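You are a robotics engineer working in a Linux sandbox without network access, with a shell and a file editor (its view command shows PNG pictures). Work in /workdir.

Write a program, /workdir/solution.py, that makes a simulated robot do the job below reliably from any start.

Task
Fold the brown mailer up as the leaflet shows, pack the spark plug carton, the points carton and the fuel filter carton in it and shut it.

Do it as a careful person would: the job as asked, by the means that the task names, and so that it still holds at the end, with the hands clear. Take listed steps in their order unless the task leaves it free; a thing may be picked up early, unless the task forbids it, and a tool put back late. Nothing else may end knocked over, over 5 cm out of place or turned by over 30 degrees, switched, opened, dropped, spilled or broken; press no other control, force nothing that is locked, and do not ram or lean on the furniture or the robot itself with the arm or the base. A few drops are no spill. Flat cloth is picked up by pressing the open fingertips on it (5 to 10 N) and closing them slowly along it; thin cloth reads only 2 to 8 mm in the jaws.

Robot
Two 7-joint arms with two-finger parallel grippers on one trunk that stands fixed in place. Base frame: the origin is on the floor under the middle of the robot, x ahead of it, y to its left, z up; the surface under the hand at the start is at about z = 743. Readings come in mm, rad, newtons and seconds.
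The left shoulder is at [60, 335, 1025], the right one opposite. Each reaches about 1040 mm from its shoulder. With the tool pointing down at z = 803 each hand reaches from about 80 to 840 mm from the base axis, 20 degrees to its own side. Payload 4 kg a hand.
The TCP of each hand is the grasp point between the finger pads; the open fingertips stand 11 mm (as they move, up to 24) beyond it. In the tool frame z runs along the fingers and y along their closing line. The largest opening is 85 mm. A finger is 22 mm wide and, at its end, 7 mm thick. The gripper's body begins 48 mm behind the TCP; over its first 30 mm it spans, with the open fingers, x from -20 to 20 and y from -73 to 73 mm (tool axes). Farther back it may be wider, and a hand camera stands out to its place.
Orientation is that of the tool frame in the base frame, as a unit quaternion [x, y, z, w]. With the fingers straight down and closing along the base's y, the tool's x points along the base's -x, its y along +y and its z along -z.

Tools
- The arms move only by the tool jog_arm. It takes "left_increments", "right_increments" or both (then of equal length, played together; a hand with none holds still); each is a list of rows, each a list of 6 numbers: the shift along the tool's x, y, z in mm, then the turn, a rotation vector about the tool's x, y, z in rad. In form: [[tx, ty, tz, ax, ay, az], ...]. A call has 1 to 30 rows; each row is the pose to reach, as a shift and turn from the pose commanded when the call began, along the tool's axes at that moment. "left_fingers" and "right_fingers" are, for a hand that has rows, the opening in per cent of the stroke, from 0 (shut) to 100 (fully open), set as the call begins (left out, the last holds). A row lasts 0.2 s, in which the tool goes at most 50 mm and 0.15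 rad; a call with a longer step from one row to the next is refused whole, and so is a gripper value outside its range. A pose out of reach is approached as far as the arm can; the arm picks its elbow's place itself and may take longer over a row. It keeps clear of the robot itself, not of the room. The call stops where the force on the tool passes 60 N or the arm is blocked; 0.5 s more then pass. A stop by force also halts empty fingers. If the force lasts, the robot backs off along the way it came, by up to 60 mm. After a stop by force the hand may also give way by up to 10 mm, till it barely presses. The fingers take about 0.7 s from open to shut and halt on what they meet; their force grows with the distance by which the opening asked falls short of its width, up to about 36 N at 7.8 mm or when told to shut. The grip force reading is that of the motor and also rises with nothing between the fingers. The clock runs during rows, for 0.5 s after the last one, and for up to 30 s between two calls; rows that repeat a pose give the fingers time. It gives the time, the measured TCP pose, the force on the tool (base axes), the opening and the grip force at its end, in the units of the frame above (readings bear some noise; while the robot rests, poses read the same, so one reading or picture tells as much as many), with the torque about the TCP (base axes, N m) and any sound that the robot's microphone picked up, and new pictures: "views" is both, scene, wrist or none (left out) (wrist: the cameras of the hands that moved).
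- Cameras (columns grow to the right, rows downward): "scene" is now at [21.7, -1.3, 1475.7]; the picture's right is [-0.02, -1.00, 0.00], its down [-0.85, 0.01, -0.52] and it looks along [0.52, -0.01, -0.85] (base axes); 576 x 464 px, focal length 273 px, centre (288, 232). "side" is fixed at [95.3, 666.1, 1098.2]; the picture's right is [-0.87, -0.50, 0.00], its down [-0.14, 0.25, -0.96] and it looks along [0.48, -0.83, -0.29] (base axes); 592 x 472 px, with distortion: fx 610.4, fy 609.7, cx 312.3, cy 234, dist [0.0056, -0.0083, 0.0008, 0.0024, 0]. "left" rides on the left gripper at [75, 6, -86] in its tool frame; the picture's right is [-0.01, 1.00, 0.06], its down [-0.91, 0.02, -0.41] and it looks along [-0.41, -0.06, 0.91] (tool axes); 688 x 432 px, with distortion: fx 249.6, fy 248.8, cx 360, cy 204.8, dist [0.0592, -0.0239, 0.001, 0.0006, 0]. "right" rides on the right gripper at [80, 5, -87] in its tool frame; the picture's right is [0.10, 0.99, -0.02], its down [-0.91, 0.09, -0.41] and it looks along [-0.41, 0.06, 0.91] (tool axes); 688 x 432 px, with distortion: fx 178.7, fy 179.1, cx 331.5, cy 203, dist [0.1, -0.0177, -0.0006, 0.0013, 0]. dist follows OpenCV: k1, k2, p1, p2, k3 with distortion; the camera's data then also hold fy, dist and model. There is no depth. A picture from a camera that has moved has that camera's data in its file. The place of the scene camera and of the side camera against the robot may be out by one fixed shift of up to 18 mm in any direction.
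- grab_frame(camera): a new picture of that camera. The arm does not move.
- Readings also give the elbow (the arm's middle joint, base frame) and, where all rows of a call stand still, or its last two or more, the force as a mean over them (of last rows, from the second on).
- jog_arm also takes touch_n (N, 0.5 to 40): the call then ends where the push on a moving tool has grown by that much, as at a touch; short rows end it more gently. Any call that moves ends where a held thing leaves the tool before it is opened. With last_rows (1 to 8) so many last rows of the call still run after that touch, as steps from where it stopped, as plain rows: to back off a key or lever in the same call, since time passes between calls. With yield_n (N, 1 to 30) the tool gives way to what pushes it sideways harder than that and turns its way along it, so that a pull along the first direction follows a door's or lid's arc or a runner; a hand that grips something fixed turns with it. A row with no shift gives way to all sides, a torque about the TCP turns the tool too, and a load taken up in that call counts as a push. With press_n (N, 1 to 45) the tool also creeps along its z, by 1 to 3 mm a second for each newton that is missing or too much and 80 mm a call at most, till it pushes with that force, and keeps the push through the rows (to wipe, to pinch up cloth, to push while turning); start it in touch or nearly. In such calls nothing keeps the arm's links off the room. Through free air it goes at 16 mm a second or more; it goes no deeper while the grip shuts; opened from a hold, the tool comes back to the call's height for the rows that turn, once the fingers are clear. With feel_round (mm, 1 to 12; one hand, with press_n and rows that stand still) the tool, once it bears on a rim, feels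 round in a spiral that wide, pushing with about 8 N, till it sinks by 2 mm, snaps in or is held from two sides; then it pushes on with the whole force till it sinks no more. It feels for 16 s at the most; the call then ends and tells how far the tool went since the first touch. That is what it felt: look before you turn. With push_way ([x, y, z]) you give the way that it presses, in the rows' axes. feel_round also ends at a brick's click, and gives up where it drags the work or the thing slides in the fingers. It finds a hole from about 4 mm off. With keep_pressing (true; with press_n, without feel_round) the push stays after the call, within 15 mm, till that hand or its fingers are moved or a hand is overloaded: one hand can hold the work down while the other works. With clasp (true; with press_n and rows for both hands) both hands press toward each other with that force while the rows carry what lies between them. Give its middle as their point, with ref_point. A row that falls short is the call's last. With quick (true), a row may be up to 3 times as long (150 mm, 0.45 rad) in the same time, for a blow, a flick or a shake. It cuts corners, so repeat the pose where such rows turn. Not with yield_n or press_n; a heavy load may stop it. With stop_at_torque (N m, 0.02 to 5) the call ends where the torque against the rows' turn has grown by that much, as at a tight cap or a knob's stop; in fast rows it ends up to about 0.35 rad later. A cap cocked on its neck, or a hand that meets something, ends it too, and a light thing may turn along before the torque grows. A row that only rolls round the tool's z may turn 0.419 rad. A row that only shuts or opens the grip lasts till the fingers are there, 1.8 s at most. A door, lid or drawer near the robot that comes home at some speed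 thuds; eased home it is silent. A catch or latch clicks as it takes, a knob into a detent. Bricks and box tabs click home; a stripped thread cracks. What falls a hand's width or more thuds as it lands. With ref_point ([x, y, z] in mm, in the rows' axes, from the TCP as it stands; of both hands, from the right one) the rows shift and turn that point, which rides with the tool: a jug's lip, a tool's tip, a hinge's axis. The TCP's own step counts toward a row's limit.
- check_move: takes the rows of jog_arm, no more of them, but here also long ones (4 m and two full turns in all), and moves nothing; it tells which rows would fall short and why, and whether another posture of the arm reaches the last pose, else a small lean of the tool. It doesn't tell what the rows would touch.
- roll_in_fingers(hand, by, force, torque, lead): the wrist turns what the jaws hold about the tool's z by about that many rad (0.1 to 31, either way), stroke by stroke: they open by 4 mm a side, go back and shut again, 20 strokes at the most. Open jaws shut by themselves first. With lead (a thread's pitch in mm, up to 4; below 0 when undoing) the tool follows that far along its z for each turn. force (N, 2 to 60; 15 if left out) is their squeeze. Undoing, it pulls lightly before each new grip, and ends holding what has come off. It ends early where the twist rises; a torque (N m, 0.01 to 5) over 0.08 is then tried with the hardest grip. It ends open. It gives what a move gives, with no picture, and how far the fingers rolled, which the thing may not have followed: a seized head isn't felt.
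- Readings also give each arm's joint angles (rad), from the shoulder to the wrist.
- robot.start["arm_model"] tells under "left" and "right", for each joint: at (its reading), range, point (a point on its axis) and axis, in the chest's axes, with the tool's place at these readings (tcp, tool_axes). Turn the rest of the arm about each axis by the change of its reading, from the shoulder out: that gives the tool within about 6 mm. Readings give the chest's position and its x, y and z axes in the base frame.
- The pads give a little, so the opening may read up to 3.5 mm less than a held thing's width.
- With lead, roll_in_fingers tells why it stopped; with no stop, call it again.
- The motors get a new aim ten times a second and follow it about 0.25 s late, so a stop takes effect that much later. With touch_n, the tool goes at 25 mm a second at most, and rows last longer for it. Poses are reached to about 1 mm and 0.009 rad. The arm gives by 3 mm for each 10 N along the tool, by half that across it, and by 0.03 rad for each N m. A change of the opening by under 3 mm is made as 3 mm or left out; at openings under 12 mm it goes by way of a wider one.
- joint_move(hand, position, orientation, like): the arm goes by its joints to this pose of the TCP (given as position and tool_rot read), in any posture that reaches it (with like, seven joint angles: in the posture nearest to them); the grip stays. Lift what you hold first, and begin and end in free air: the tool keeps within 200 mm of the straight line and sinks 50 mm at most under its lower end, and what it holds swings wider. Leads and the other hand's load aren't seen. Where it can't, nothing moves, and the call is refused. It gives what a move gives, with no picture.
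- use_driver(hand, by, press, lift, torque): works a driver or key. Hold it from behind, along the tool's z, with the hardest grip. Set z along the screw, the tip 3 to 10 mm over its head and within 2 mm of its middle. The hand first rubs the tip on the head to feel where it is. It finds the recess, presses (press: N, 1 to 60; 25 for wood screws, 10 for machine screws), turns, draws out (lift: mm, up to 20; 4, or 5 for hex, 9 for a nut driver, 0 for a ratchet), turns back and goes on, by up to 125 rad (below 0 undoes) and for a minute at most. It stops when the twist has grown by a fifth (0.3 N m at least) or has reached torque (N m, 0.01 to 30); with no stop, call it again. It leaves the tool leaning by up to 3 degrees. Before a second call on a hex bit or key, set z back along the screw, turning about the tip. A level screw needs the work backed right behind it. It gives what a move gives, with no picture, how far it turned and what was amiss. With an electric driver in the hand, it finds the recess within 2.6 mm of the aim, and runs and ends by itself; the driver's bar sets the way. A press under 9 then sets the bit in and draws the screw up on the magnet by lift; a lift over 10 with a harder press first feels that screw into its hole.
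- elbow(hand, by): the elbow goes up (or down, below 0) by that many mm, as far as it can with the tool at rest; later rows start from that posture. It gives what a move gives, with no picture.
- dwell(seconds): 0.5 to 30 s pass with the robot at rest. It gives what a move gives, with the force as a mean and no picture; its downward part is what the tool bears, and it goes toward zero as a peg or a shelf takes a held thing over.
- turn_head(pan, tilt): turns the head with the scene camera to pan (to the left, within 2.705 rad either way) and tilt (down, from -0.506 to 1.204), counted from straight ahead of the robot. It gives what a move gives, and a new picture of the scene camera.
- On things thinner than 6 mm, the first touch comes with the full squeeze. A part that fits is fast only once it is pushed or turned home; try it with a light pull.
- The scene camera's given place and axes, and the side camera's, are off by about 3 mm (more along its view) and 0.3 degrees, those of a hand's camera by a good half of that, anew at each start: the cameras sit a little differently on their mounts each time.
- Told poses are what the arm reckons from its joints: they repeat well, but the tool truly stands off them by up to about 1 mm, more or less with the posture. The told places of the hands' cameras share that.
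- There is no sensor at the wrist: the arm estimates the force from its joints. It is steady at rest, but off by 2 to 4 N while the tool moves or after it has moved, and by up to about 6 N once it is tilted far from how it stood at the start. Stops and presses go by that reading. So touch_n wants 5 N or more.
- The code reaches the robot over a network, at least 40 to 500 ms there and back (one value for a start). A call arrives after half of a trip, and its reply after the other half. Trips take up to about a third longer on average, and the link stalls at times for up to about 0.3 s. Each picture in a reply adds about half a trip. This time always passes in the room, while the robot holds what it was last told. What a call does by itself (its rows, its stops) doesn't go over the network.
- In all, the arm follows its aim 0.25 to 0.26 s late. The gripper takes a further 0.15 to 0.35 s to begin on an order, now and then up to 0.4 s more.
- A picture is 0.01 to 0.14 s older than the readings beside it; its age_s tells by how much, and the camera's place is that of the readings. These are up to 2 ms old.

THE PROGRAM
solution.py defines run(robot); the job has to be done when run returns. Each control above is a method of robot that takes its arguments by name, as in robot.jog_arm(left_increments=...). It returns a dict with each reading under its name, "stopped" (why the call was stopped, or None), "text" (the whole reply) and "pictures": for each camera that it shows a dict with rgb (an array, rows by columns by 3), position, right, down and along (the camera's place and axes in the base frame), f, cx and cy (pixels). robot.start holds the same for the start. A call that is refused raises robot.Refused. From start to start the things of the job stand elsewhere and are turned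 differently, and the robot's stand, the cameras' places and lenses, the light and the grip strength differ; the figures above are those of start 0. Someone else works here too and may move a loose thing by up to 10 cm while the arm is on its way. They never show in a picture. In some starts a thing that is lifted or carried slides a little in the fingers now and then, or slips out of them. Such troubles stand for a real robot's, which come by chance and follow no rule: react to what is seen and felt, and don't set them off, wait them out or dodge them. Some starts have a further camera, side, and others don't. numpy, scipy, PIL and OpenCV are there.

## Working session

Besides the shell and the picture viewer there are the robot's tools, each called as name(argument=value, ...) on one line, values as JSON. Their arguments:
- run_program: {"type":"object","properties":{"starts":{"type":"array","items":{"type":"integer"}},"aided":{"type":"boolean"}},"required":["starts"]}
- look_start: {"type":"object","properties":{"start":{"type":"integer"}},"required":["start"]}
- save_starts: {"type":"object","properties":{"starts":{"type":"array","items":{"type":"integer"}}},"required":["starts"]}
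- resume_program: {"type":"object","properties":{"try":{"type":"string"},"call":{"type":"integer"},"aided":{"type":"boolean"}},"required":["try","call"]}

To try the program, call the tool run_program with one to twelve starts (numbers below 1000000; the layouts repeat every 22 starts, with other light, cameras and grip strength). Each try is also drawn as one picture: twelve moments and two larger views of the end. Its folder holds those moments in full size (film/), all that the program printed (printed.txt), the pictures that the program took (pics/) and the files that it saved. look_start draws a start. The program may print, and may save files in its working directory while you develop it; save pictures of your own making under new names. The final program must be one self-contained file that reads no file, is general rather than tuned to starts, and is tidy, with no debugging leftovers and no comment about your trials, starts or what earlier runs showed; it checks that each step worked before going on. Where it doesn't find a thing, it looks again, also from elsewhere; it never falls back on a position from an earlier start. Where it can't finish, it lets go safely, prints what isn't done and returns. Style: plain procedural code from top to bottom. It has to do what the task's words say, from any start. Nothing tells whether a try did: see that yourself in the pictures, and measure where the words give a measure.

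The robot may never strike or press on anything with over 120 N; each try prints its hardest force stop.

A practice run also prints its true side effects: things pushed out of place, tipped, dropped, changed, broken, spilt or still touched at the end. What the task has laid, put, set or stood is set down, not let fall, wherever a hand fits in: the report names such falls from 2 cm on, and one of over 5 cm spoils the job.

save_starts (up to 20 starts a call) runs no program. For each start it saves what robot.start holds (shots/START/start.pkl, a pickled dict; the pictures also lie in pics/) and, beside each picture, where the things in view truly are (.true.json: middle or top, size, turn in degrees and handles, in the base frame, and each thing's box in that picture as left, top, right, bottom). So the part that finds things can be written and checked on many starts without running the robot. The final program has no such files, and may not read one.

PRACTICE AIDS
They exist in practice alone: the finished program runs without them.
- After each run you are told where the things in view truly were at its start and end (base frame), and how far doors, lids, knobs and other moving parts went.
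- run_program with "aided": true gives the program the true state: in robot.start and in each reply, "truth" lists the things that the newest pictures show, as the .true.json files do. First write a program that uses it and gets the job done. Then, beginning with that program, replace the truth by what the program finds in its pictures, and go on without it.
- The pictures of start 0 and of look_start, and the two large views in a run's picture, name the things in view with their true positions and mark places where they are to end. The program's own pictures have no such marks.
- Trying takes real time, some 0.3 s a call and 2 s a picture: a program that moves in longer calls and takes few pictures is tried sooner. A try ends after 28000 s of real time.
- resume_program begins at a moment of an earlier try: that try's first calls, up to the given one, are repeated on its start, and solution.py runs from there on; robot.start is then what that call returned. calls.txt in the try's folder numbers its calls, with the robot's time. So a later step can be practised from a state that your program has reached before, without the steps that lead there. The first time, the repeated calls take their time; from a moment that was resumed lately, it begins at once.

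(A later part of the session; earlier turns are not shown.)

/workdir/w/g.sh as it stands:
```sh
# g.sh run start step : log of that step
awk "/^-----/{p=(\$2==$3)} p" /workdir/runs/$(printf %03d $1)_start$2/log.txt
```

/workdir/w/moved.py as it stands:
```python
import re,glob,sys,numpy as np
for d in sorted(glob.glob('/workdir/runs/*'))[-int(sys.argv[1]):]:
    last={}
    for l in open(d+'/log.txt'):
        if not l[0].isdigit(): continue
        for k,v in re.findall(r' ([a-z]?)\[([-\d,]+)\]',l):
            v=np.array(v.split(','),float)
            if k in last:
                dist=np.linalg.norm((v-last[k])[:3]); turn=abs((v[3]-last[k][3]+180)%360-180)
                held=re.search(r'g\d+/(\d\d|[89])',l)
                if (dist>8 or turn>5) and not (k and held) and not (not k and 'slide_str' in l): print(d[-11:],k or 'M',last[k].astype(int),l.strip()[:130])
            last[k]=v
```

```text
truly, parts that move: brown mailer right front ear turns from 90 (shut) to 0 (open) degrees: -0 at the start, -78.3 to 160.3 on the way, 89.5 at the end; brown mailer left inner wall turns from 90 (shut) to 0 (open) degrees: 0 at the start, 0 to 107 on the way, 85.5 at the end; brown mailer left wall top turns from 90 (shut) to 0 (open) degrees: 0 at the start, 0 to 98.5 on the way, 93.7 at the end; brown mailer left outer wall turns from 90 (shut) to 0 (open) degrees: -0 at the start, -0 to 90.5 on the way, 89.5 at the end; brown mailer left back ear turns from 90 (shut) to 0 (open) degrees: 0 at the start, -78.1 to 164.8 on the way, 89.5 at the end; brown mailer right wall top turns from 90 (shut) to 0 (open) degrees: 0 at the start, 0 to 96.7 on the way, 94.2 at the end; brown mailer right inner wall turns from 90 (shut) to 0 (open) degrees: 0 at the start, 0 to 109.8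 on the way, 85.1 at the end; brown mailer right outer wall turns from 90 (shut) to 0 (open) degrees: -0 at the start, -0.1 to 90.5 on the way, 89.5 at the end

start 30: the program ran to its end; ended at 1164 s after 549 calls; force stops 0; side effects: none; picture: runs/065_start30/film.png
truly, at the start (base frame, mm): brown mailer middle [538.0, -173.0, 740.0], turned -74.0 degrees; spark plug carton middle [742.0, 176.0, 750.0], turned 104.0 degrees; brown mailer inside top [542.0, -172.0, 741.0], turned -74.0 degrees; points carton middle [685.0, -485.0, 750.0], turned -130.0 degrees; fuel filter carton middle [451.0, -415.0, 751.0], turned 141.0 degrees; brown mailer left inner wall middle [485.0, 12.0, 740.0], turned to 0.0 degrees (shut 90.0, open 0.0); brown mailer left wall top middle [494.0, -19.0, 740.0], turned to 0.0 degrees (shut 90.0, open 0.0); brown mailer left outer wall middle [503.0, -50.0, 740.0], turned to -0.0 degrees (shut 90.0, open 0.0); brown mailer left front ear middle [424.0, -80.0, 740.0], turned to -0.0 degrees (shut 90.0, open 0.0); brown mailer left back ear middle [586.0, -34.0, 740.0], turned to 0.0 degrees (shut 90.0, open 0.0); brown mailer left lid wing middle [672.0, -22.0, 740.0], turned to 0.0 degrees (shut 90.0, open 0.0); brown mailer front wall middle [456.0, -196.0, 740.0], turned to 0.0 degrees (shut 90.0, open 0.0); brown mailer back wall middle [620.0, -149.0, 740.0], turned to -0.0 degrees (shut 90.0, open 0.0); brown mailer right front ear middle [490.0, -311.0, 740.0], turned to -0.0 degrees (shut 90.0, open 0.0); brown mailer right inner wall middle [590.0, -357.0, 740.0], turned to 0.0 degrees (shut 90.0, open 0.0); brown mailer right wall top middle [582.0, -326.0, 740.0], turned to 0.0 degrees (shut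 90.0, open 0.0)
truly, at the end (base frame, mm): brown mailer right wall top middle [535.0, 42.0, 798.0], turned to 92.8 degrees (shut 90.0, open 0.0); brown mailer left wall top middle [528.0, -148.0, 798.0], turned to 94.0 degrees (shut 90.0, open 0.0); brown mailer right outer wall middle [535.0, 46.0, 769.0], turned to 89.5 degrees (shut 90.0, open 0.0); brown mailer left outer wall middle [528.0, -151.0, 769.0], turned to 89.5 degrees (shut 90.0, open 0.0); brown mailer right lid wing middle [534.0, 31.0, 774.0], turned to 98.9 degrees (shut 90.0, open 0.0); brown mailer right inner wall middle [535.0, 39.0, 769.0], turned to 86.5 degrees (shut 90.0, open 0.0); brown mailer left lid wing middle [528.0, -136.0, 774.0], turned to 98.7 degrees (shut 90.0, open 0.0); brown mailer left inner wall middle [528.0, -144.0, 769.0], turned to 85.3 degrees (shut 90.0, open 0.0); brown mailer right front ear middle [567.0, 41.0, 768.0], turned to 89.5 degrees (shut 90.0, open 0.0); brown mailer left front ear middle [560.0, -149.0, 768.0], turned to 89.5 degrees (shut 90.0, open 0.0); brown mailer lid middle [531.0, -53.0, 796.0], turned to 91.2 degrees (shut 90.0, open 0.0); brown mailer back wall middle [476.0, -51.0, 769.0], turned to 91.2 degrees (shut 90.0, open 0.0); brown mailer tuck flap middle [585.0, -55.0, 768.0], turned to 88.4 degrees (shut 90.0, open 0.0); brown mailer front wall middle [588.0, -55.0, 769.0], turned to 89.2 degrees (shut 90.0, open 0.0)
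truly, parts that move: brown mailer left inner wall turns from 90 (shut) to 0 (open) degrees: 0 at the start, 0 to 106.4 on the way, 85.3 at the end; brown mailer left wall top turns from 90 (shut) to 0 (open) degrees: 0 at the start, 0 to 94.9 on the way, 94 at the end; brown mailer left outer wall turns from 90 (shut) to 0 (open) degrees: -0 at the start, -0 to 90.5 on the way, 89.5 at the end; brown mailer left front ear turns from 90 (shut) to 0 (open) degrees: -0 at the start, -78.1 to 161.4 on the way, 89.5 at the end; brown mailer left back ear turns from 90 (shut) to 0 (open) degrees: 0 at the start, -78.2 to 161.7 on the way, 89.5 at the end; brown mailer left lid wing turns from 90 (shut) to 0 (open) degrees: 0 at the start, -0.2 to 172 on the way, 98.7 at the end; brown mailer front wall turns from 90 (shut) to 0 (open) degrees: 0 at the start, 0 to 160.9 on the way, 89.2 at the end; brown mailer back wall turns from 90 (shut) to 0 (open) degrees: -0 at the start, -0 to 160.9 on the way, 91.2 at the end

start 40: the program ran to its end; ended at 948 s after 515 calls; force stops 0; side effects: none; picture: runs/065_start40/film.png
truly, at the start (base frame, mm): brown mailer middle [440.0, 31.0, 736.0], turned -104.0 degrees; spark plug carton middle [674.0, -297.0, 748.0], turned -139.0 degrees; brown mailer inside top [444.0, 30.0, 738.0], turned -104.0 degrees; points carton middle [400.0, 430.0, 746.0], turned 8.0 degrees; fuel filter carton middle [669.0, -206.0, 747.0], turned 155.0 degrees; brown mailer left inner wall middle [486.0, 217.0, 736.0], turned to 0.0 degrees (shut 90.0, open 0.0); brown mailer left wall top middle [478.0, 187.0, 736.0], turned to 0.0 degrees (shut 90.0, open 0.0); brown mailer left outer wall middle [470.0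, 155.0, 736.0], turned to -0.0 degrees (shut 90.0, open 0.0); brown mailer left front ear middle [387.0, 168.0, 736.0], turned to -0.0 degrees (shut 90.0, open 0.0); brown mailer left back ear middle [550.0, 127.0, 736.0], turned to 0.0 degrees (shut 90.0, open 0.0); brown mailer right inner wall middle [394.0, -155.0, 736.0], turned to 0.0 degrees (shut 90.0, open 0.0); brown mailer right back ear middle [493.0, -105.0, 736.0], turned to 0.0 degrees (shut 90.0, open 0.0); brown mailer right wall top middle [401.0, -124.0, 736.0], turned to 0.0 degrees (shut 90.0, open 0.0); brown mailer right lid wing middle [579.0, -115.0, 736.0], turned to 0.0 degrees (shut 90.0, open 0.0); brown mailer right outer wall middle [409.0, -92.0, 736.0], turned to -0.0 degrees (shut 90.0, open 0.0); brown mailer left lid wing middle [631.0, 95.0, 736.0], turned to 0.0 degrees (shut 90.0, open 0.0)
truly, at the end (base frame, mm): brown mailer left wall top middle [537.0, -71.0, 794.0], turned to 93.6 degrees (shut 90.0, open 0.0); brown mailer right wall top middle [525.0, 119.0, 794.0], turned to 94.2 degrees (shut 90.0, open 0.0); brown mailer left outer wall middle [537.0, -74.0, 766.0], turned to 89.5 degrees (shut 90.0, open 0.0); brown mailer right outer wall middle [525.0, 122.0, 766.0], turned to 89.5 degrees (shut 90.0, open 0.0); brown mailer left lid wing middle [536.0, -60.0, 771.0], turned to 98.2 degrees (shut 90.0, open 0.0); brown mailer right lid wing middle [525.0, 108.0, 771.0], turned to 98.0 degrees (shut 90.0, open 0.0); brown mailer left inner wall middle [536.0, -67.0, 765.0], turned to 85.7 degrees (shut 90.0, open 0.0); brown mailer right inner wall middle [525.0, 115.0, 765.0], turned to 85.1 degrees (shut 90.0, open 0.0); brown mailer lid middle [530.0, 24.0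, 792.0], turned to 91.2 degrees (shut 90.0, open 0.0); brown mailer back wall middle [475.0, 21.0, 765.0], turned to 91.2 degrees (shut 90.0, open 0.0); brown mailer tuck flap middle [584.0, 27.0, 764.0], turned to 88.3 degrees (shut 90.0, open 0.0); brown mailer front wall middle [588.0, 28.0, 765.0], turned to 89.2 degrees (shut 90.0, open 0.0); leaflet middle [889.0, 38.0, 867.0], turned -87.0 degrees
truly, parts that move: brown mailer left inner wall turns from 90 (shut) to 0 (open) degrees: 0 at the start, 0 to 107.2 on the way, 85.7 at the end; brown mailer left wall top turns from 90 (shut) to 0 (open) degrees: 0 at the start, 0 to 98.3 on the way, 93.6 at the end; brown mailer left outer wall turns from 90 (shut) to 0 (open) degrees: -0 at the start, -0 to 90.5 on the way, 89.5 at the end; brown mailer left front ear turns from 90 (shut) to 0 (open) degrees: -0 at the start, -78.3 to 159.3 on the way, 89.5 at the end; brown mailer left back ear turns from 90 (shut) to 0 (open) degrees: 0 at the start, -78.2 to 164.9 on the way, 89.5 at the end; brown mailer right inner wall turns from 90 (shut) to 0 (open) degrees: 0 at the start, 0 to 110.2 on the way, 85.1 at the end; brown mailer right back ear turns from 90 (shut) to 0 (open) degrees: 0 at the start, -78.2 to 162.3 on the way, 89.5 at the end; brown mailer right wall top turns from 90 (shut) to 0 (open) degrees: 0 at the start, 0 to 94.9 on the way, 94.2 at the end

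start 41: the program ran to its end; ended at 1002 s after 519 calls; force stops 0; side effects: none; picture: runs/065_start41/film.png
truly, at the start (base frame, mm): brown mailer middle [625.0, 1.0, 734.0], turned 88.0 degrees; spark plug carton middle [628.0, 432.0, 744.0], turned 163.0 degrees; brown mailer inside top [621.0, 1.0, 736.0], turned 88.0 degrees; points carton middle [882.0, -221.0, 745.0], turned 72.0 degrees; fuel filter carton middle [601.0, -294.0, 745.0], turned 161.0 degrees; brown mailer left lid wing middle [451.0, -102.0, 734.0], turned to 0.0 degrees (shut 90.0, open 0.0); brown mailer right back ear middle [544.0, 123.0, 734.0], turned to 0.0 degrees (shut 90.0, open 0.0); brown mailer right lid wing middle [458.0, 114.0, 734.0], turned to 0.0 degrees (shut 90.0, open 0.0); brown mailer right inner wall middle [630.0, 192.0, 734.0], turned to 0.0 degrees (shut 90.0, open 0.0); brown mailer left back ear middle [537.0, -117.0, 734.0], turned to 0.0 degrees (shut 90.0, open 0.0); brown mailer right wall top middle [630.0, 160.0, 734.0], turned to 0.0 degrees (shut 90.0, open 0.0); brown mailer right outer wall middle [629.0, 128.0, 734.0], turned to -0.0 degrees (shut 90.0, open 0.0); brown mailer lid middle [455.0, 6.0, 734.0], turned to -0.0 degrees (shut 90.0, open 0.0); brown mailer tuck flap middle [375.0, 8.0, 734.0], turned to -0.0 degrees (shut 90.0, open 0.0); brown mailer left inner wall middle [619.0, -191.0, 734.0], turned to 0.0 degrees (shut 90.0, open 0.0); brown mailer left wall top middle [620.0, -159.0, 734.0], turned to 0.0 degrees (shut 90.0, open 0.0)
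truly, at the end (base frame, mm): brown mailer right wall top middle [536.0, 146.0, 792.0], turned to 92.7 degrees (shut 90.0, open 0.0); brown mailer left wall top middle [543.0, -44.0, 792.0], turned to 93.5 degrees (shut 90.0, open 0.0); brown mailer right outer wall middle [536.0, 150.0, 763.0], turned to 89.5 degrees (shut 90.0, open 0.0); brown mailer left outer wall middle [543.0, -47.0, 763.0], turned to 89.5 degrees (shut 90.0, open 0.0); brown mailer right lid wing middle [536.0, 135.0, 769.0], turned to 98.8 degrees (shut 90.0, open 0.0); brown mailer left lid wing middle [542.0, -33.0, 769.0], turned to 98.8 degrees (shut 90.0, open 0.0); brown mailer right inner wall middle [536.0, 143.0, 763.0], turned to 86.6 degrees (shut 90.0, open 0.0); brown mailer left inner wall middle [543.0, -40.0, 763.0], turned to 85.8 degrees (shut 90.0, open 0.0); brown mailer lid middle [539.0, 51.0, 790.0], turned to 91.1 degrees (shut 90.0, open 0.0); brown mailer back wall middle [484.0, 49.0, 763.0], turned to 91.2 degrees (shut 90.0, open 0.0); brown mailer tuck flap middle [593.0, 53.0, 762.0], turned to 88.4 degrees (shut 90.0, open 0.0); brown mailer front wall middle [596.0, 53.0, 763.0], turned to 89.2 degrees (shut 90.0, open 0.0)
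truly, parts that move: brown mailer left lid wing turns from 90 (shut) to 0 (open) degrees: 0 at the start, 0 to 172 on the way, 98.8 at the end; brown mailer right back ear turns from 90 (shut) to 0 (open) degrees: 0 at the start, -78.9 to 161 on the way, 89.5 at the end; brown mailer right lid wing turns from 90 (shut) to 0 (open) degrees: 0 at the start, 0 to 172 on the way, 98.8 at the end; brown mailer right inner wall turns from 90 (shut) to 0 (open) degrees: 0 at the start, 0 to 110.2 on the way, 86.6 at the end; brown mailer left back ear turns from 90 (shut) to 0 (open) degrees: 0 at the start, -78.9 to 159.7 on the way, 89.5 at the end; brown mailer right wall top turns from 90 (shut) to 0 (open) degrees: 0 at the start, 0 to 94 on the way, 92.7 at the end; brown mailer right outer wall turns from 90 (shut) to 0 (open) degrees: -0 at the start, -0 to 90.5 on the way, 89.5 at the end; brown mailer lid turns from 90 (shut) to 0 (open) degrees: -0 at the start, -85 to 91.1 on the way, 91.1 at the end

start 45: the program ran to its end; ended at 1000 s after 542 calls; force stops 0; side effects: none; picture: runs/065_start45/film.png
truly, at the start (base frame, mm): brown mailer middle [513.0, -11.0, 744.0], turned -116.0 degrees; spark plug carton middle [590.0, 294.0, 754.0], turned -105.0 degrees; brown mailer inside top [517.0, -13.0, 745.0], turned -116.0 degrees; points carton middle [427.0, -378.0, 754.0], turned -80.0 degrees; fuel filter carton middle [542.0, -361.0, 754.0], turned -149.0 degrees; brown mailer left front ear middle [489.0, 134.0, 744.0], turned to -0.0 degrees (shut 90.0, open 0.0); brown mailer left wall top middle [583.0, 133.0, 744.0], turned to 0.0 degrees (shut 90.0, open 0.0); brown mailer left outer wall middle [569.0,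 104.0, 744.0], turned to -0.0 degrees (shut 90.0, open 0.0); brown mailer left inner wall middle [596.0, 162.0, 744.0], turned to 0.0 degrees (shut 90.0, open 0.0); brown mailer right inner wall middle [430.0, -184.0, 744.0], turned to 0.0 degrees (shut 90.0, open 0.0); brown mailer right wall top middle [443.0, -155.0, 744.0], turned to 0.0 degrees (shut 90.0, open 0.0); brown mailer right back ear middle [537.0, -155.0, 744.0], turned to 0.0 degrees (shut 90.0, open 0.0); brown mailer left back ear middle [641.0, 60.0, 744.0], turned to 0.0 degrees (shut 90.0, open 0.0); brown mailer front wall middle [436.0, 26.0, 744.0], turned to 0.0 degrees (shut 90.0, open 0.0); brown mailer right outer wall middle [458.0, -126.0, 744.0], turned to -0.0 degrees (shut 90.0, open 0.0); brown mailer right lid wing middle [619.0, -183.0, 744.0], turned to 0.0 degrees (shut 90.0, open 0.0)
truly, at the end (base frame, mm): brown mailer left wall top middle [535.0, -74.0, 802.0], turned to 93.4 degrees (shut 90.0, open 0.0); brown mailer right wall top middle [527.0, 116.0, 802.0], turned to 94.1 degrees (shut 90.0, open 0.0); brown mailer left outer wall middle [535.0, -78.0, 773.0], turned to 89.5 degrees (shut 90.0, open 0.0); brown mailer right outer wall middle [527.0, 119.0, 773.0], turned to 89.5 degrees (shut 90.0, open 0.0); brown mailer left lid wing middle [534.0, -63.0, 779.0], turned to 97.8 degrees (shut 90.0, open 0.0); brown mailer right lid wing middle [527.0, 105.0, 779.0], turned to 98.0 degrees (shut 90.0, open 0.0); brown mailer left inner wall middle [535.0, -71.0, 773.0], turned to 85.8 degrees (shut 90.0, open 0.0); brown mailer right inner wall middle [527.0, 112.0, 773.0], turned to 85.2 degrees (shut 90.0, open 0.0); brown mailer lid middle [530.0, 21.0, 800.0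], turned to 91.3 degrees (shut 90.0, open 0.0); brown mailer back wall middle [475.0, 18.0, 773.0], turned to 91.1 degrees (shut 90.0, open 0.0); brown mailer tuck flap middle [585.0, 23.0, 772.0], turned to 88.2 degrees (shut 90.0, open 0.0); brown mailer front wall middle [588.0, 23.0, 773.0], turned to 89.3 degrees (shut 90.0, open 0.0); leaflet middle [916.0, 25.0, 875.0], turned -93.0 degrees
truly, parts that move: brown mailer left front ear turns from 90 (shut) to 0 (open) degrees: -0 at the start, -78.1 to 159.6 on the way, 89.5 at the end; brown mailer left wall top turns from 90 (shut) to 0 (open) degrees: 0 at the start, 0 to 96.8 on the way, 93.4 at the end; brown mailer left outer wall turns from 90 (shut) to 0 (open) degrees: -0 at the start, -0 to 90.5 on the way, 89.5 at the end; brown mailer left inner wall turns from 90 (shut) to 0 (open) degrees: 0 at the start, 0 to 107.7 on the way, 85.8 at the end; brown mailer right inner wall turns from 90 (shut) to 0 (open) degrees: 0 at the start, 0 to 109 on the way, 85.2 at the end; brown mailer right wall top turns from 90 (shut) to 0 (open) degrees: 0 at the start, 0 to 95 on the way, 94.1 at the end; brown mailer right back ear turns from 90 (shut) to 0 (open) degrees: 0 at the start, -78.9 to 161.7 on the way, 89.5 at the end; brown mailer left back ear turns from 90 (shut) to 0 (open) degrees: 0 at the start, -78.9 to 165.5 on the way, 89.5 at the end

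start 53: the program ran to its end; ended at 1011 s after 529 calls; force stops 0; side effects: none; picture: runs/065_start53/film.png
truly, at the start (base frame, mm): brown mailer middle [501.0, -200.0, 735.0], turned -97.0 degrees; spark plug carton middle [648.0, -536.0, 746.0], turned -98.0 degrees; brown mailer inside top [505.0, -201.0, 737.0], turned -97.0 degrees; points carton middle [642.0, -419.0, 746.0], turned -22.0 degrees; fuel filter carton middle [496.0, 112.0, 747.0], turned -106.0 degrees; brown mailer right inner wall middle [478.0, -390.0, 735.0], turned to 0.0 degrees (shut 90.0, open 0.0); brown mailer left front ear middle [432.0, -71.0, 735.0], turned to -0.0 degrees (shut 90.0, open 0.0); brown mailer right wall top middle [481.0, -359.0, 735.0], turned to 0.0 degrees (shut 90.0, open 0.0); brown mailer left wall top middle [520.0, -41.0, 735.0], turned to 0.0 degrees (shut 90.0, open 0.0); brown mailer left outer wall middle [516.0, -74.0, 735.0], turned to -0.0 degrees (shut 90.0, open 0.0); brown mailer right outer wall middle [485.0, -327.0, 735.0], turned to -0.0 degrees (shut 90.0, open 0.0); brown mailer left inner wall middle [524.0, -10.0, 735.0], turned to 0.0 degrees (shut 90.0, open 0.0); brown mailer right back ear middle [570.0, -329.0, 735.0], turned to 0.0 degrees (shut 90.0, open 0.0); brown mailer front wall middle [416.0, -190.0, 735.0], turned to 0.0 degrees (shut 90.0, open 0.0); brown mailer right front ear middle [403.0, -309.0, 735.0], turned to -0.0 degrees (shut 90.0, open 0.0); brown mailer right lid wing middle [657.0, -328.0, 735.0], turned to 0.0 degrees (shut 90.0, open 0.0)
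truly, at the end (base frame, mm): brown mailer middle [531.0, -82.0, 735.0], turned 92.0 degrees; brown mailer left wall top middle [534.0, -178.0, 793.0], turned to 93.7 degrees (shut 90.0, open 0.0); brown mailer right wall top middle [528.0, 13.0, 793.0], turned to 92.6 degrees (shut 90.0, open 0.0); brown mailer left outer wall middle [535.0, -181.0, 765.0], turned to 89.5 degrees (shut 90.0, open 0.0); brown mailer right outer wall middle [527.0, 16.0, 765.0], turned to 89.5 degrees (shut 90.0, open 0.0); brown mailer left lid wing middle [534.0, -166.0, 770.0], turned to 97.8 degrees (shut 90.0, open 0.0); brown mailer left inner wall middle [534.0, -174.0, 765.0], turned to 85.6 degrees (shut 90.0, open 0.0); brown mailer right lid wing middle [528.0, 2.0, 770.0], turned to 98.0 degrees (shut 90.0, open 0.0); brown mailer right inner wall middle [528.0, 9.0, 765.0], turned to 86.7 degrees (shut 90.0, open 0.0); brown mailer left front ear middle [566.0, -176.0, 763.0], turned to 89.5 degrees (shut 90.0, open 0.0); brown mailer lid middle [531.0, -82.0, 791.0], turned to 91.3 degrees (shut 90.0, open 0.0); brown mailer back wall middle [475.0, -84.0, 765.0], turned to 91.1 degrees (shut 90.0, open 0.0); brown mailer tuck flap middle [585.0, -80.0, 763.0], turned to 88.3 degrees (shut 90.0, open 0.0); brown mailer front wall middle [588.0, -80.0, 764.0], turned to 89.3 degrees (shut 90.0, open 0.0); leaflet middle [876.0, -180.0, 867.0], turned -97.0 degrees
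truly, parts that move: brown mailer right inner wall turns from 90 (shut) to 0 (open) degrees: 0 at the start, 0 to 109.2 on the way, 86.7 at the end; brown mailer left front ear turns from 90 (shut) to 0 (open) degrees: -0 at the start, -78.8 to 162.4 on the way, 89.5 at the end; brown mailer right wall top turns from 90 (shut) to 0 (open) degrees: 0 at the start, 0 to 93.9 on the way, 92.6 at the end; brown mailer left wall top turns from 90 (shut) to 0 (open) degrees: 0 at the start, 0 to 94.9 on the way, 93.7 at the end; brown mailer left outer wall turns from 90 (shut) to 0 (open) degrees: -0 at the start, -0 to 90.5 on the way, 89.5 at the end; brown mailer right outer wall turns from 90 (shut) to 0 (open) degrees: -0 at the start, -0 to 90.5 on the way, 89.5 at the end; brown mailer left inner wall turns from 90 (shut) to 0 (open) degrees: 0 at the start, 0 to 107.2 on the way, 85.6 at the end; brown mailer right back ear turns from 90 (shut) to 0 (open) degrees: 0 at the start, -78.4 to 163.6 on the way, 89.5 at the end

start 56: the program ran to its end; ended at 891 s after 525 calls; force stops 0; side effects: none; picture: runs/065_start56/film.png
truly, at the start (base frame, mm): brown mailer middle [652.0, -52.0, 743.0], turned 60.0 degrees; spark plug carton middle [735.0, -290.0, 753.0], turned 34.0 degrees; brown mailer inside top [649.0, -50.0, 744.0], turned 60.0 degrees; points carton middle [635.0, -404.0, 753.0], turned -71.0 degrees; fuel filter carton middle [539.0, 237.0, 753.0], turned 108.0 degrees; brown mailer left inner wall middle [557.0, -219.0, 743.0], turned to 0.0 degrees (shut 90.0, open 0.0); brown mailer left wall top middle [573.0, -191.0, 743.0], turned to 0.0 degrees (shut 90.0, open 0.0); brown mailer left outer wall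 middle [589.0, -163.0, 743.0], turned to -0.0 degrees (shut 90.0, open 0.0); brown mailer left back ear middle [519.0, -114.0, 743.0], turned to 0.0 degrees (shut 90.0, open 0.0); brown mailer tuck flap middle [435.0, 72.0, 743.0], turned to -0.0 degrees (shut 90.0, open 0.0); brown mailer right lid wing middle [558.0, 126.0, 743.0], turned to 0.0 degrees (shut 90.0, open 0.0); brown mailer left front ear middle [665.0, -198.0, 743.0], turned to -0.0 degrees (shut 90.0, open 0.0); brown mailer lid middle [505.0, 32.0, 743.0], turned to -0.0 degrees (shut 90.0, open 0.0); brown mailer left lid wing middle [450.0, -61.0, 743.0], turned to 0.0 degrees (shut 90.0, open 0.0); brown mailer right back ear middle [639.0, 93.0, 743.0], turned to 0.0 degrees (shut 90.0, open 0.0); brown mailer back wall middle [578.0, -10.0, 743.0], turned to -0.0 degrees (shut 90.0, open 0.0)
truly, at the end (base frame, mm): brown mailer right wall top middle [541.0, 71.0, 801.0], turned to 91.8 degrees (shut 90.0, open 0.0); brown mailer left wall top middle [529.0, -119.0, 801.0], turned to 93.8 degrees (shut 90.0, open 0.0); brown mailer right outer wall middle [541.0, 74.0, 772.0], turned to 89.5 degrees (shut 90.0, open 0.0); brown mailer left outer wall middle [528.0, -122.0, 772.0], turned to 89.5 degrees (shut 90.0, open 0.0); brown mailer right lid wing middle [540.0, 60.0, 778.0], turned to 97.8 degrees (shut 90.0, open 0.0); brown mailer right inner wall middle [541.0, 67.0, 772.0], turned to 87.5 degrees (shut 90.0, open 0.0); brown mailer left lid wing middle [529.0, -108.0, 778.0], turned to 97.5 degrees (shut 90.0, open 0.0); brown mailer left inner wall middle [529.0, -115.0, 772.0], turned to 85.5 degrees (shut 90.0, open 0.0); brown mailer right front ear middle [573.0, 69.0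, 771.0], turned to 89.5 degrees (shut 90.0, open 0.0); brown mailer left front ear middle [561.0, -121.0, 771.0], turned to 89.5 degrees (shut 90.0, open 0.0); brown mailer lid middle [534.0, -24.0, 799.0], turned to 91.3 degrees (shut 90.0, open 0.0); brown mailer back wall middle [479.0, -20.0, 772.0], turned to 91.1 degrees (shut 90.0, open 0.0); brown mailer tuck flap middle [588.0, -27.0, 771.0], turned to 88.2 degrees (shut 90.0, open 0.0); brown mailer front wall middle [591.0, -28.0, 772.0], turned to 89.3 degrees (shut 90.0, open 0.0); leaflet middle [937.0, -94.0, 874.0], turned -95.0 degrees
truly, parts that move: brown mailer left inner wall turns from 90 (shut) to 0 (open) degrees: 0 at the start, 0 to 108.2 on the way, 85.5 at the end; brown mailer left wall top turns from 90 (shut) to 0 (open) degrees: 0 at the start, 0 to 98.5 on the way, 93.8 at the end; brown mailer left outer wall turns from 90 (shut) to 0 (open) degrees: -0 at the start, -0 to 90.5 on the way, 89.5 at the end; brown mailer left back ear turns from 90 (shut) to 0 (open) degrees: 0 at the start, -78.8 to 164.5 on the way, 89.5 at the end; brown mailer tuck flap turns from 90 (shut) to 0 (open) degrees: -0 at the start, -1.3 to 115 on the way, 88.2 at the end; brown mailer right lid wing turns from 90 (shut) to 0 (open) degrees: 0 at the start, 0 to 172 on the way, 97.8 at the end; brown mailer left front ear turns from 90 (shut) to 0 (open) degrees: -0 at the start, -77.5 to 160.7 on the way, 89.5 at the end; brown mailer lid turns from 90 (shut) to 0 (open) degrees: -0 at the start, -83 to 91.3 on the way, 91.3 at the end

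start 60: the program ran to its end; ended at 914 s after 533 calls; force stops 0; side effects: none; picture: runs/065_start60/film.png
truly, at the start (base frame, mm): brown mailer middle [431.0, -1.0, 734.0], turned -74.0 degrees; spark plug carton middle [431.0, -304.0, 745.0], turned -23.0 degrees; brown mailer inside top [435.0, 1.0, 736.0], turned -74.0 degrees; points carton middle [582.0, 307.0, 745.0], turned -120.0 degrees; fuel filter carton middle [534.0, -333.0, 745.0], turned 65.0 degrees; brown mailer right inner wall middle [485.0, -184.0, 734.0], turned to 0.0 degrees (shut 90.0, open 0.0); brown mailer right wall top middle [476.0, -154.0, 734.0], turned to 0.0 degrees (shut 90.0, open 0.0); brown mailer right outer wall middle [467.0, -123.0, 734.0], turned to -0.0 degrees (shut 90.0, open 0.0); brown mailer right front ear middle [384.0, -139.0, 734.0], turned to -0.0 degrees (shut 90.0, open 0.0); brown mailer right back ear middle [545.0, -92.0, 734.0], turned to 0.0 degrees (shut 90.0, open 0.0); brown mailer right lid wing middle [625.0, -56.0, 734.0], turned to 0.0 degrees (shut 90.0, open 0.0); brown mailer left wall top middle [386.0, 153.0, 734.0], turned to 0.0 degrees (shut 90.0, open 0.0); brown mailer left inner wall middle [377.0, 183.0, 734.0], turned to 0.0 degrees (shut 90.0, open 0.0); brown mailer left outer wall middle [395.0, 122.0, 734.0], turned to -0.0 degrees (shut 90.0, open 0.0); brown mailer left back ear middle [478.0, 138.0, 734.0], turned to 0.0 degrees (shut 90.0, open 0.0); brown mailer front wall middle [349.0, -25.0, 734.0], turned to 0.0 degrees (shut 90.0, open 0.0)
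truly, at the end (base frame, mm): brown mailer middle [518.0, -9.0, 734.0], turned 86.0 degrees; brown mailer right wall top middle [524.0, 86.0, 792.0], turned to 92.8 degrees (shut 90.0, open 0.0); brown mailer left wall top middle [512.0, -104.0, 792.0], turned to 94.0 degrees (shut 90.0, open 0.0); brown mailer right outer wall middle [525.0, 89.0, 764.0], turned to 89.5 degrees (shut 90.0, open 0.0); brown mailer right lid wing middle [523.0, 75.0, 769.0], turned to 97.0 degrees (shut 90.0, open 0.0); brown mailer left outer wall middle [512.0, -108.0, 764.0], turned to 89.6 degrees (shut 90.0, open 0.0); brown mailer right inner wall middle [524.0, 82.0, 764.0], turned to 86.5 degrees (shut 90.0, open 0.0); brown mailer left lid wing middle [512.0, -93.0, 769.0], turned to 97.1 degrees (shut 90.0, open 0.0); brown mailer left inner wall middle [512.0, -100.0, 763.0], turned to 85.3 degrees (shut 90.0, open 0.0); brown mailer lid middle [518.0, -9.0, 790.0], turned to 91.3 degrees (shut 90.0, open 0.0); brown mailer back wall middle [462.0, -6.0, 764.0], turned to 91.1 degrees (shut 90.0, open 0.0); brown mailer tuck flap middle [572.0, -13.0, 762.0], turned to 88.3 degrees (shut 90.0, open 0.0); brown mailer front wall middle [575.0, -13.0, 763.0], turned to 89.3 degrees (shut 90.0, open 0.0); leaflet middle [826.0, -136.0, 866.0], turned -91.0 degrees
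truly, parts that move: brown mailer right inner wall turns from 90 (shut) to 0 (open) degrees: 0 at the start, 0 to 108.6 on the way, 86.5 at the end; brown mailer right wall top turns from 90 (shut) to 0 (open) degrees: 0 at the start, 0 to 94 on the way, 92.8 at the end; brown mailer right outer wall turns from 90 (shut) to 0 (open) degrees: -0 at the start, -0 to 90.6 on the way, 89.5 at the end; brown mailer right front ear turns from 90 (shut) to 0 (open) degrees: -0 at the start, -78.2 to 163.2 on the way, 89.5 at the end; brown mailer right back ear turns from 90 (shut) to 0 (open) degrees: 0 at the start, -77.6 to 163.1 on the way, 89.5 at the end; brown mailer right lid wing turns from 90 (shut) to 0 (open) degrees: 0 at the start, -0.1 to 172 on the way, 97 at the end; brown mailer left wall top turns from 90 (shut) to 0 (open) degrees: 0 at the start, 0 to 98.5 on the way, 94 at the end; brown mailer left inner wall turns from 90 (shut) to 0 (open) degrees: 0 at the start, 0 to 107.1 on the way, 85.3 at the end

start 70: the program ran to its end; ended at 873 s after 500 calls; force stops 0; side effects: none; picture: runs/065_start70/film.png
truly, at the start (base frame, mm): brown mailer middle [565.0, 68.0, 737.0], turned 99.0 degrees; spark plug carton middle [593.0, -357.0, 748.0], turned 99.0 degrees; brown mailer inside top [561.0, 67.0, 739.0], turned 99.0 degrees; points carton middle [671.0, 442.0, 748.0], turned 66.0 degrees; fuel filter carton middle [680.0, -217.0, 748.0], turned -134.0 degrees; brown mailer left lid wing middle [413.0, -66.0, 737.0], turned to 0.0 degrees (shut 90.0, open 0.0); brown mailer left back ear middle [500.0, -64.0, 737.0], turned to 0.0 degrees (shut 90.0, open 0.0); brown mailer right back ear middle [463.0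, 173.0, 737.0], turned to 0.0 degrees (shut 90.0, open 0.0); brown mailer right lid wing middle [380.0, 148.0, 737.0], turned to 0.0 degrees (shut 90.0, open 0.0); brown mailer right outer wall middle [545.0, 193.0, 737.0], turned to -0.0 degrees (shut 90.0, open 0.0); brown mailer left wall top middle [590.0, -90.0, 737.0], turned to 0.0 degrees (shut 90.0, open 0.0); brown mailer left inner wall middle [595.0, -122.0, 737.0], turned to 0.0 degrees (shut 90.0, open 0.0); brown mailer right wall top middle [540.0, 225.0, 737.0], turned to 0.0 degrees (shut 90.0, open 0.0); brown mailer left outer wall middle [585.0, -58.0, 737.0], turned to -0.0 degrees (shut 90.0, open 0.0); brown mailer back wall middle [480.0, 54.0, 737.0], turned to -0.0 degrees (shut 90.0, open 0.0); brown mailer right inner wall middle [535.0, 257.0, 737.0], turned to 0.0 degrees (shut 90.0, open 0.0)
truly, at the end (base frame, mm): brown mailer right wall top middle [535.0, 134.0, 795.0], turned to 93.1 degrees (shut 90.0, open 0.0); brown mailer left wall top middle [543.0, -57.0, 795.0], turned to 92.7 degrees (shut 90.0, open 0.0); brown mailer right outer wall middle [534.0, 137.0, 767.0], turned to 89.5 degrees (shut 90.0, open 0.0); brown mailer left outer wall middle [543.0, -60.0, 767.0], turned to 89.5 degrees (shut 90.0, open 0.0); brown mailer right lid wing middle [535.0, 122.0, 772.0], turned to 98.0 degrees (shut 90.0, open 0.0); brown mailer right inner wall middle [535.0, 130.0, 766.0], turned to 86.2 degrees (shut 90.0, open 0.0); brown mailer left lid wing middle [542.0, -46.0, 772.0], turned to 97.5 degrees (shut 90.0, open 0.0); brown mailer left inner wall middle [542.0, -53.0, 766.0], turned to 86.6 degrees (shut 90.0, open 0.0); brown mailer lid middle [538.0, 38.0, 793.0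], turned to 91.2 degrees (shut 90.0, open 0.0); brown mailer back wall middle [483.0, 36.0, 766.0], turned to 91.2 degrees (shut 90.0, open 0.0); brown mailer tuck flap middle [592.0, 41.0, 765.0], turned to 88.4 degrees (shut 90.0, open 0.0); brown mailer front wall middle [595.0, 41.0, 766.0], turned to 89.2 degrees (shut 90.0, open 0.0); leaflet middle [861.0, 81.0, 868.0], turned -93.0 degrees
truly, parts that move: brown mailer left lid wing turns from 90 (shut) to 0 (open) degrees: 0 at the start, 0 to 172 on the way, 97.5 at the end; brown mailer left back ear turns from 90 (shut) to 0 (open) degrees: 0 at the start, -78.8 to 165.3 on the way, 89.5 at the end; brown mailer right back ear turns from 90 (shut) to 0 (open) degrees: 0 at the start, -78.8 to 165.3 on the way, 89.5 at the end; brown mailer right lid wing turns from 90 (shut) to 0 (open) degrees: 0 at the start, 0 to 172 on the way, 98 at the end; brown mailer right outer wall turns from 90 (shut) to 0 (open) degrees: -0 at the start, -0 to 90.5 on the way, 89.5 at the end; brown mailer left wall top turns from 90 (shut) to 0 (open) degrees: 0 at the start, 0 to 94 on the way, 92.7 at the end; brown mailer left inner wall turns from 90 (shut) to 0 (open) degrees: 0 at the start, 0 to 109 on the way, 86.6 at the end; brown mailer right wall top turns from 90 (shut) to 0 (open) degrees: 0 at the start, 0 to 95 on the way, 93.1 at the end

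start 80: the program ran to its end; ended at 1181 s after 569 calls; force stops 0; side effects: none; picture: runs/065_start80/film.png
truly, at the start (base frame, mm): brown mailer middle [575.0, -9.0, 741.0], turned -53.0 degrees; spark plug carton middle [439.0, -237.0, 752.0], turned -61.0 degrees; brown mailer inside top [578.0, -7.0, 743.0], turned -53.0 degrees; points carton middle [597.0, 291.0, 751.0], turned 27.0 degrees; fuel filter carton middle [637.0, -341.0, 753.0], turned -105.0 degrees; brown mailer left inner wall middle [459.0, 144.0, 741.0], turned to 0.0 degrees (shut 90.0, open 0.0); brown mailer right front ear middle [580.0, -155.0, 741.0], turned to -0.0 degrees (shut 90.0, open 0.0); brown mailer left wall top middle [478.0, 119.0, 741.0], turned to 0.0 degrees (shut 90.0, open 0.0); brown mailer left back ear middle [570.0, 137.0, 741.0], turned to 0.0 degrees (shut 90.0, open 0.0); brown mailer left outer wall middle [498.0, 93.0, 741.0], turned to -0.0 degrees (shut 90.0, open 0.0); brown mailer left lid wing middle [646.0, 180.0, 741.0], turned to 0.0 degrees (shut 90.0, open 0.0); brown mailer right inner wall middle [690.0, -162.0, 741.0], turned to 0.0 degrees (shut 90.0, open 0.0); brown mailer right wall top middle [671.0, -137.0, 741.0], turned to 0.0 degrees (shut 90.0, open 0.0); brown mailer left front ear middle [435.0, 36.0, 741.0], turned to -0.0 degrees (shut 90.0, open 0.0); brown mailer right outer wall middle [652.0, -111.0, 741.0], turned to -0.0 degrees (shut 90.0, open 0.0); brown mailer back wall middle [643.0, 43.0, 741.0], turned to -0.0 degrees (shut 90.0, open 0.0)
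truly, at the end (base frame, mm): brown mailer right wall top middle [543.0, 70.0, 799.0], turned to 92.7 degrees (shut 90.0, open 0.0); brown mailer left wall top middle [534.0, -120.0, 799.0], turned to 93.5 degrees (shut 90.0, open 0.0); brown mailer right outer wall middle [543.0, 73.0, 771.0], turned to 89.5 degrees (shut 90.0, open 0.0); brown mailer left outer wall middle [534.0, -124.0, 771.0], turned to 89.6 degrees (shut 90.0, open 0.0); brown mailer right lid wing middle [542.0, 58.0, 776.0], turned to 98.9 degrees (shut 90.0, open 0.0); brown mailer right inner wall middle [543.0, 66.0, 770.0], turned to 86.6 degrees (shut 90.0, open 0.0); brown mailer left lid wing middle [535.0, -109.0, 776.0], turned to 98.6 degrees (shut 90.0, open 0.0); brown mailer left inner wall middle [535.0, -116.0, 770.0], turned to 85.8 degrees (shut 90.0, open 0.0); brown mailer left front ear middle [566.0, -122.0, 769.0], turned to 89.7 degrees (shut 90.0, open 0.0); brown mailer lid middle [538.0, -25.0, 797.0], turned to 91.1 degrees (shut 90.0, open 0.0); brown mailer back wall middle [483.0, -23.0, 770.0], turned to 91.2 degrees (shut 90.0, open 0.0); brown mailer tuck flap middle [592.0, -28.0, 769.0], turned to 88.4 degrees (shut 90.0, open 0.0); brown mailer front wall middle [595.0, -28.0, 770.0], turned to 89.2 degrees (shut 90.0, open 0.0); leaflet middle [925.0, -31.0, 872.0], turned -94.0 degrees
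truly, parts that move: brown mailer left inner wall turns from 90 (shut) to 0 (open) degrees: 0 at the start, 0 to 109.9 on the way, 85.8 at the end; brown mailer right front ear turns from 90 (shut) to 0 (open) degrees: -0 at the start, -78.9 to 162.8 on the way, 89.5 at the end; brown mailer left wall top turns from 90 (shut) to 0 (open) degrees: 0 at the start, 0 to 94.6 on the way, 93.5 at the end; brown mailer left back ear turns from 90 (shut) to 0 (open) degrees: 0 at the start, -78.5 to 164.6 on the way, 89.9 at the end; brown mailer left outer wall turns from 90 (shut) to 0 (open) degrees: -0 at the start, -0 to 90.5 on the way, 89.6 at the end; brown mailer left lid wing turns from 90 (shut) to 0 (open) degrees: 0 at the start, -0.4 to 172 on the way, 98.6 at the end; brown mailer right inner wall turns from 90 (shut) to 0 (open) degrees: 0 at the start, 0 to 108.9 on the way, 86.6 at the end; brown mailer right wall top turns from 90 (shut) to 0 (open) degrees: 0 at the start, 0 to 94 on the way, 92.7 at the end
```

```bash
cd /workdir; cp -r p w/p_065; for d in runs/065*; do echo "== $(basename $d)"; grep -E '!|FAILED|NOFIT|^end|J[1-7]:' $d/sum.txt | cut -c1-210; done; python w/moved.py 12 | cut -c1-220
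```

```text
== 065_start18
   ! 425 m0.02 err(0.0,-1.5,-0.6,-0.4) front=90/90 back=88/89 lid=-38/-39 Did not manage to pack the spark plug carton.
end Rwing=98 Lwing=98 s-57,4,15 p13,24,13 f14,-25,14
== 065_start19
13@487 shut the lid rJ4:0.06 rJ6:0.08 m0.03 err(0.5,-1.5,-0.4,0.2) front=90/89 back=90/91 lid=91/91 tuck=90/88 
end Rwing=98 Lwing=98 s-57,2,13 p13,26,14 f15,-21,14
== 065_start25
end Lwing=98 Rwing=98 s-59,4,15 p15,26,14 f17,-22,15
== 065_start30
end Lwing=99 Rwing=99 s-57,3,13 p13,27,13 f14,-25,14
== 065_start40
end Rwing=98 Lwing=98 s-57,1,15 p18,28,13 f15,-23,14
== 065_start41
end Lwing=99 Rwing=99 s-57,3,13 p15,22,14 f14,-24,14
== 065_start45
end Rwing=98 Lwing=98 s-57,4,13 p14,25,13 f13,-21,13
== 065_start53
end Rwing=98 Lwing=98 s-58,5,14 p14,28,14 f16,-22,15
== 065_start56
end Rwing=98 Lwing=98 s-56,4,13 p15,27,13 f18,-22,13
== 065_start60
2@157 back wall lEL410 lJ4:0.07 rEL389 m0.02 err(0.0,-0.5,-0.3,0.4) front=91/92 back=91/91 lid=-39/-38 Rbe=-42/-44 Lbe=-42/-44 
end Rwing=97 Lwing=97 s-57,1,14 p14,26,14 f15,-22,14
== 065_start70
end Lwing=98 Rwing=98 s-59,3,14 p16,25,14 f13,-20,14
== 065_start80
end Lwing=99 Rwing=99 s-58,3,14 p16,29,13 f15,-22,15
065_start18 s [ 691 -340  760 -139    0] 414 pack_cart:1241 r(-376,-127,102) F(2,2,-2) g20/0 stopped in row 4 (right hand): LEFT s[690,-340,748,-138,0]
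065_start25 f [ 447 -408  748  142    0] 483 hover_ove:702 f[434,-472,748,141,0]
065_start40 s [ 691 -341  748 -139    0] 402 hover_ove:700 r(-375,-111,63) F(0,-1,-1) g85/0  s[756,-353,748,-141,0]
065_start80 p [655 292 751  27   0] 31 pick_cart:762 l(-224,196,6) F(1,0,1) g62/0  p[688,293,751,27,0]
```

```bash
cd /workdir && sh w/g.sh 65 18 10 | cut -c1-190 | sed -n 8,30p; echo; sh w/g.sh 65 80 0 | cut -c1-190 | sed -n 18,46p; grep -E "^41[2-5] " runs/065_start18/calls.txt
```

```text
410 pick_cart:762 r(-376,-127,6) F(2,0,0) g49/0  
411 pick_cart:764 r(-376,-127,6) F(2,0,0) g26/0  
412 pick_cart:764 r(-377,-127,6) F(3,0,0) g26/13  
413 pick_cart:767 r(-377,-127,18) F(3,-1,0) g26/12  s[691,-340,760,-139,0]
414 pack_cart:1241 r(-376,-127,102) F(2,2,-2) g20/0 stopped in row 4 (right hand): LEFT s[690,-340,748,-138,0]
415 pack_cart:1241 r(-375,-128,108) F(2,-1,1) g24/0  
416 pack_cart:1242 l(181,10,160) F(1,-2,-3) r(-200,-20,109) F(2,-2,0) g24/0  
417 close_vie:567 l(234,-47,230) F(0,-1,-3) r(-265,-7,229) F(3,0,1)  
418 go:498 l(233,-47,229) F(0,0,-3) r(-265,-7,229) F(3,0,1)  
419 go:498 l(233,-47,229) F(0,0,-3) r(-265,-7,230) F(2,-1,1)  
420 close_vie:571 l(191,140,270) F(0,0,-3) EL377 r(-189,140,270) F(4,0,1)  
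423 close_vie:571 l(179,12,160) F(-1,-1,-2) r(-179,10,160) F(2,-2,1)  
   fit m0.02 err(0.0,-1.5,-0.6,-0.4) front=90/90 back=88/89 lid=-38/-39
   carton spark plug None
##    ! 425 m0.02 err(0.0,-1.5,-0.6,-0.4) front=90/90 back=88/89 lid=-38/-39 Did not manage to pack the spark plug carton.
428 hover_ove:699 l(234,-48,229) F(0,-1,-2) r(-265,-8,229) F(2,1,0)  
429 hover_ove:700 r(-373,-104,116) F(2,0,1) g85/0  
   carton spark plug err(-1.0,-2.0,-0.5) size 94.0,29.0 / [91.0, 26.0, 26.0]
431 hover_ove:700 r(-374,-103,64) F(2,1,0) g85/0  
   carton spark plug err(-1.5,-2.0,-0.5) size 90.8,28.2 / [91.0, 26.0, 26.0]
433 pick_cart:760 r(-375,-126,34) F(2,-1,0) g48/0  
434 pick_cart:762 r(-376,-127,8) F(3,0,-1) g48/0  
435 pick_cart:764 r(-376,-127,8) F(2,0,0) g26/1  

22 set_down:777 r(339,-176,15) F(0,1,2) g35/18 stopped in row 4 (right hand): TOUCH f[636,-384,754,-105,1]
23 set_down:778 r(339,-176,15) F(0,1,2) g44/0  
24 park_cart:850 r(338,-175,127) F(0,2,1) g44/0  
25 hover_ove:699 l(-189,125,230) F(2,1,2) r(211,-174,228) F(1,2,0) g44/0  
26 hover_ove:700 l(-233,169,117) F(2,2,2) g85/0  
   carton points err(-1.0,-2.0,0.5) size 58.6,44.2 / [58.0, 42.0, 23.0]
28 hover_ove:700 l(-241,174,63) F(-1,1,2) g85/0  
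   carton points err(-0.5,-1.5,-1.0) size 58.2,42.6 / [58.0, 42.0, 23.0]
30 pick_cart:760 l(-223,197,34) F(1,1,1) g62/0  p[655,292,751,27,0]
31 pick_cart:762 l(-224,196,6) F(1,0,1) g62/0  p[688,293,751,27,0]
32 pick_cart:764 l(-224,196,7) F(1,0,1) g39/0  
33 pick_cart:764 l(-224,196,7) F(1,0,1) g36/0  
34 pick_cart:764 l(-224,196,7) F(2,0,1) g33/0  
35 pick_cart:764 l(-224,196,7) F(1,0,1) g30/0  
36 pick_cart:767 l(-225,196,19) F(0,0,1) g30/0  
37 pick_cart:770 l(-224,196,19) F(0,1,1) g62/0  
38 pick_cart:771 l(-225,197,126) F(0,1,1) g62/0  
39 hover_ove:699 l(-190,125,229) F(2,1,3) g62/0 r(210,-174,230) F(0,3,1) g44/0  
40 hover_ove:700 l(-240,175,117) F(-1,3,0) g85/0  
   carton points err(-3.0,-3.0,-1.0) size 57.4,43.8 / [58.0, 42.0, 23.0]
42 hover_ove:700 l(-188,247,63) F(0,2,1) g85/0  
   carton points err(-1.0,-2.5,-0.8) size 57.4,42.6 / [58.0, 42.0, 23.0]
44 pick_cart:760 l(-169,270,34) F(0,1,1) g62/0  
45 pick_cart:762 l(-171,269,7) F(1,-1,2) g62/0  
46 pick_cart:764 l(-171,269,8) F(1,-1,2) g42/7  p[689,291,751,26,0]
47 pick_cart:764 l(-171,269,8) F(1,-1,4) g41/18  
48 pick_cart:767 l(-171,269,19) F(0,2,0) g41/18  p[688,291,762,26,0]
49 park_cart:845 l(-146,312,18) F(0,0,0) g41/17  p[738,297,761,26,0]
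50 set_down:777 l(-146,312,8) F(0,-2,4) g41/18  p[737,296,751,26,0]
412 863.2 s jog_arm
413 864.6 s jog_arm
414 866.2 s jog_arm
415 867.3 s jog_arm
```

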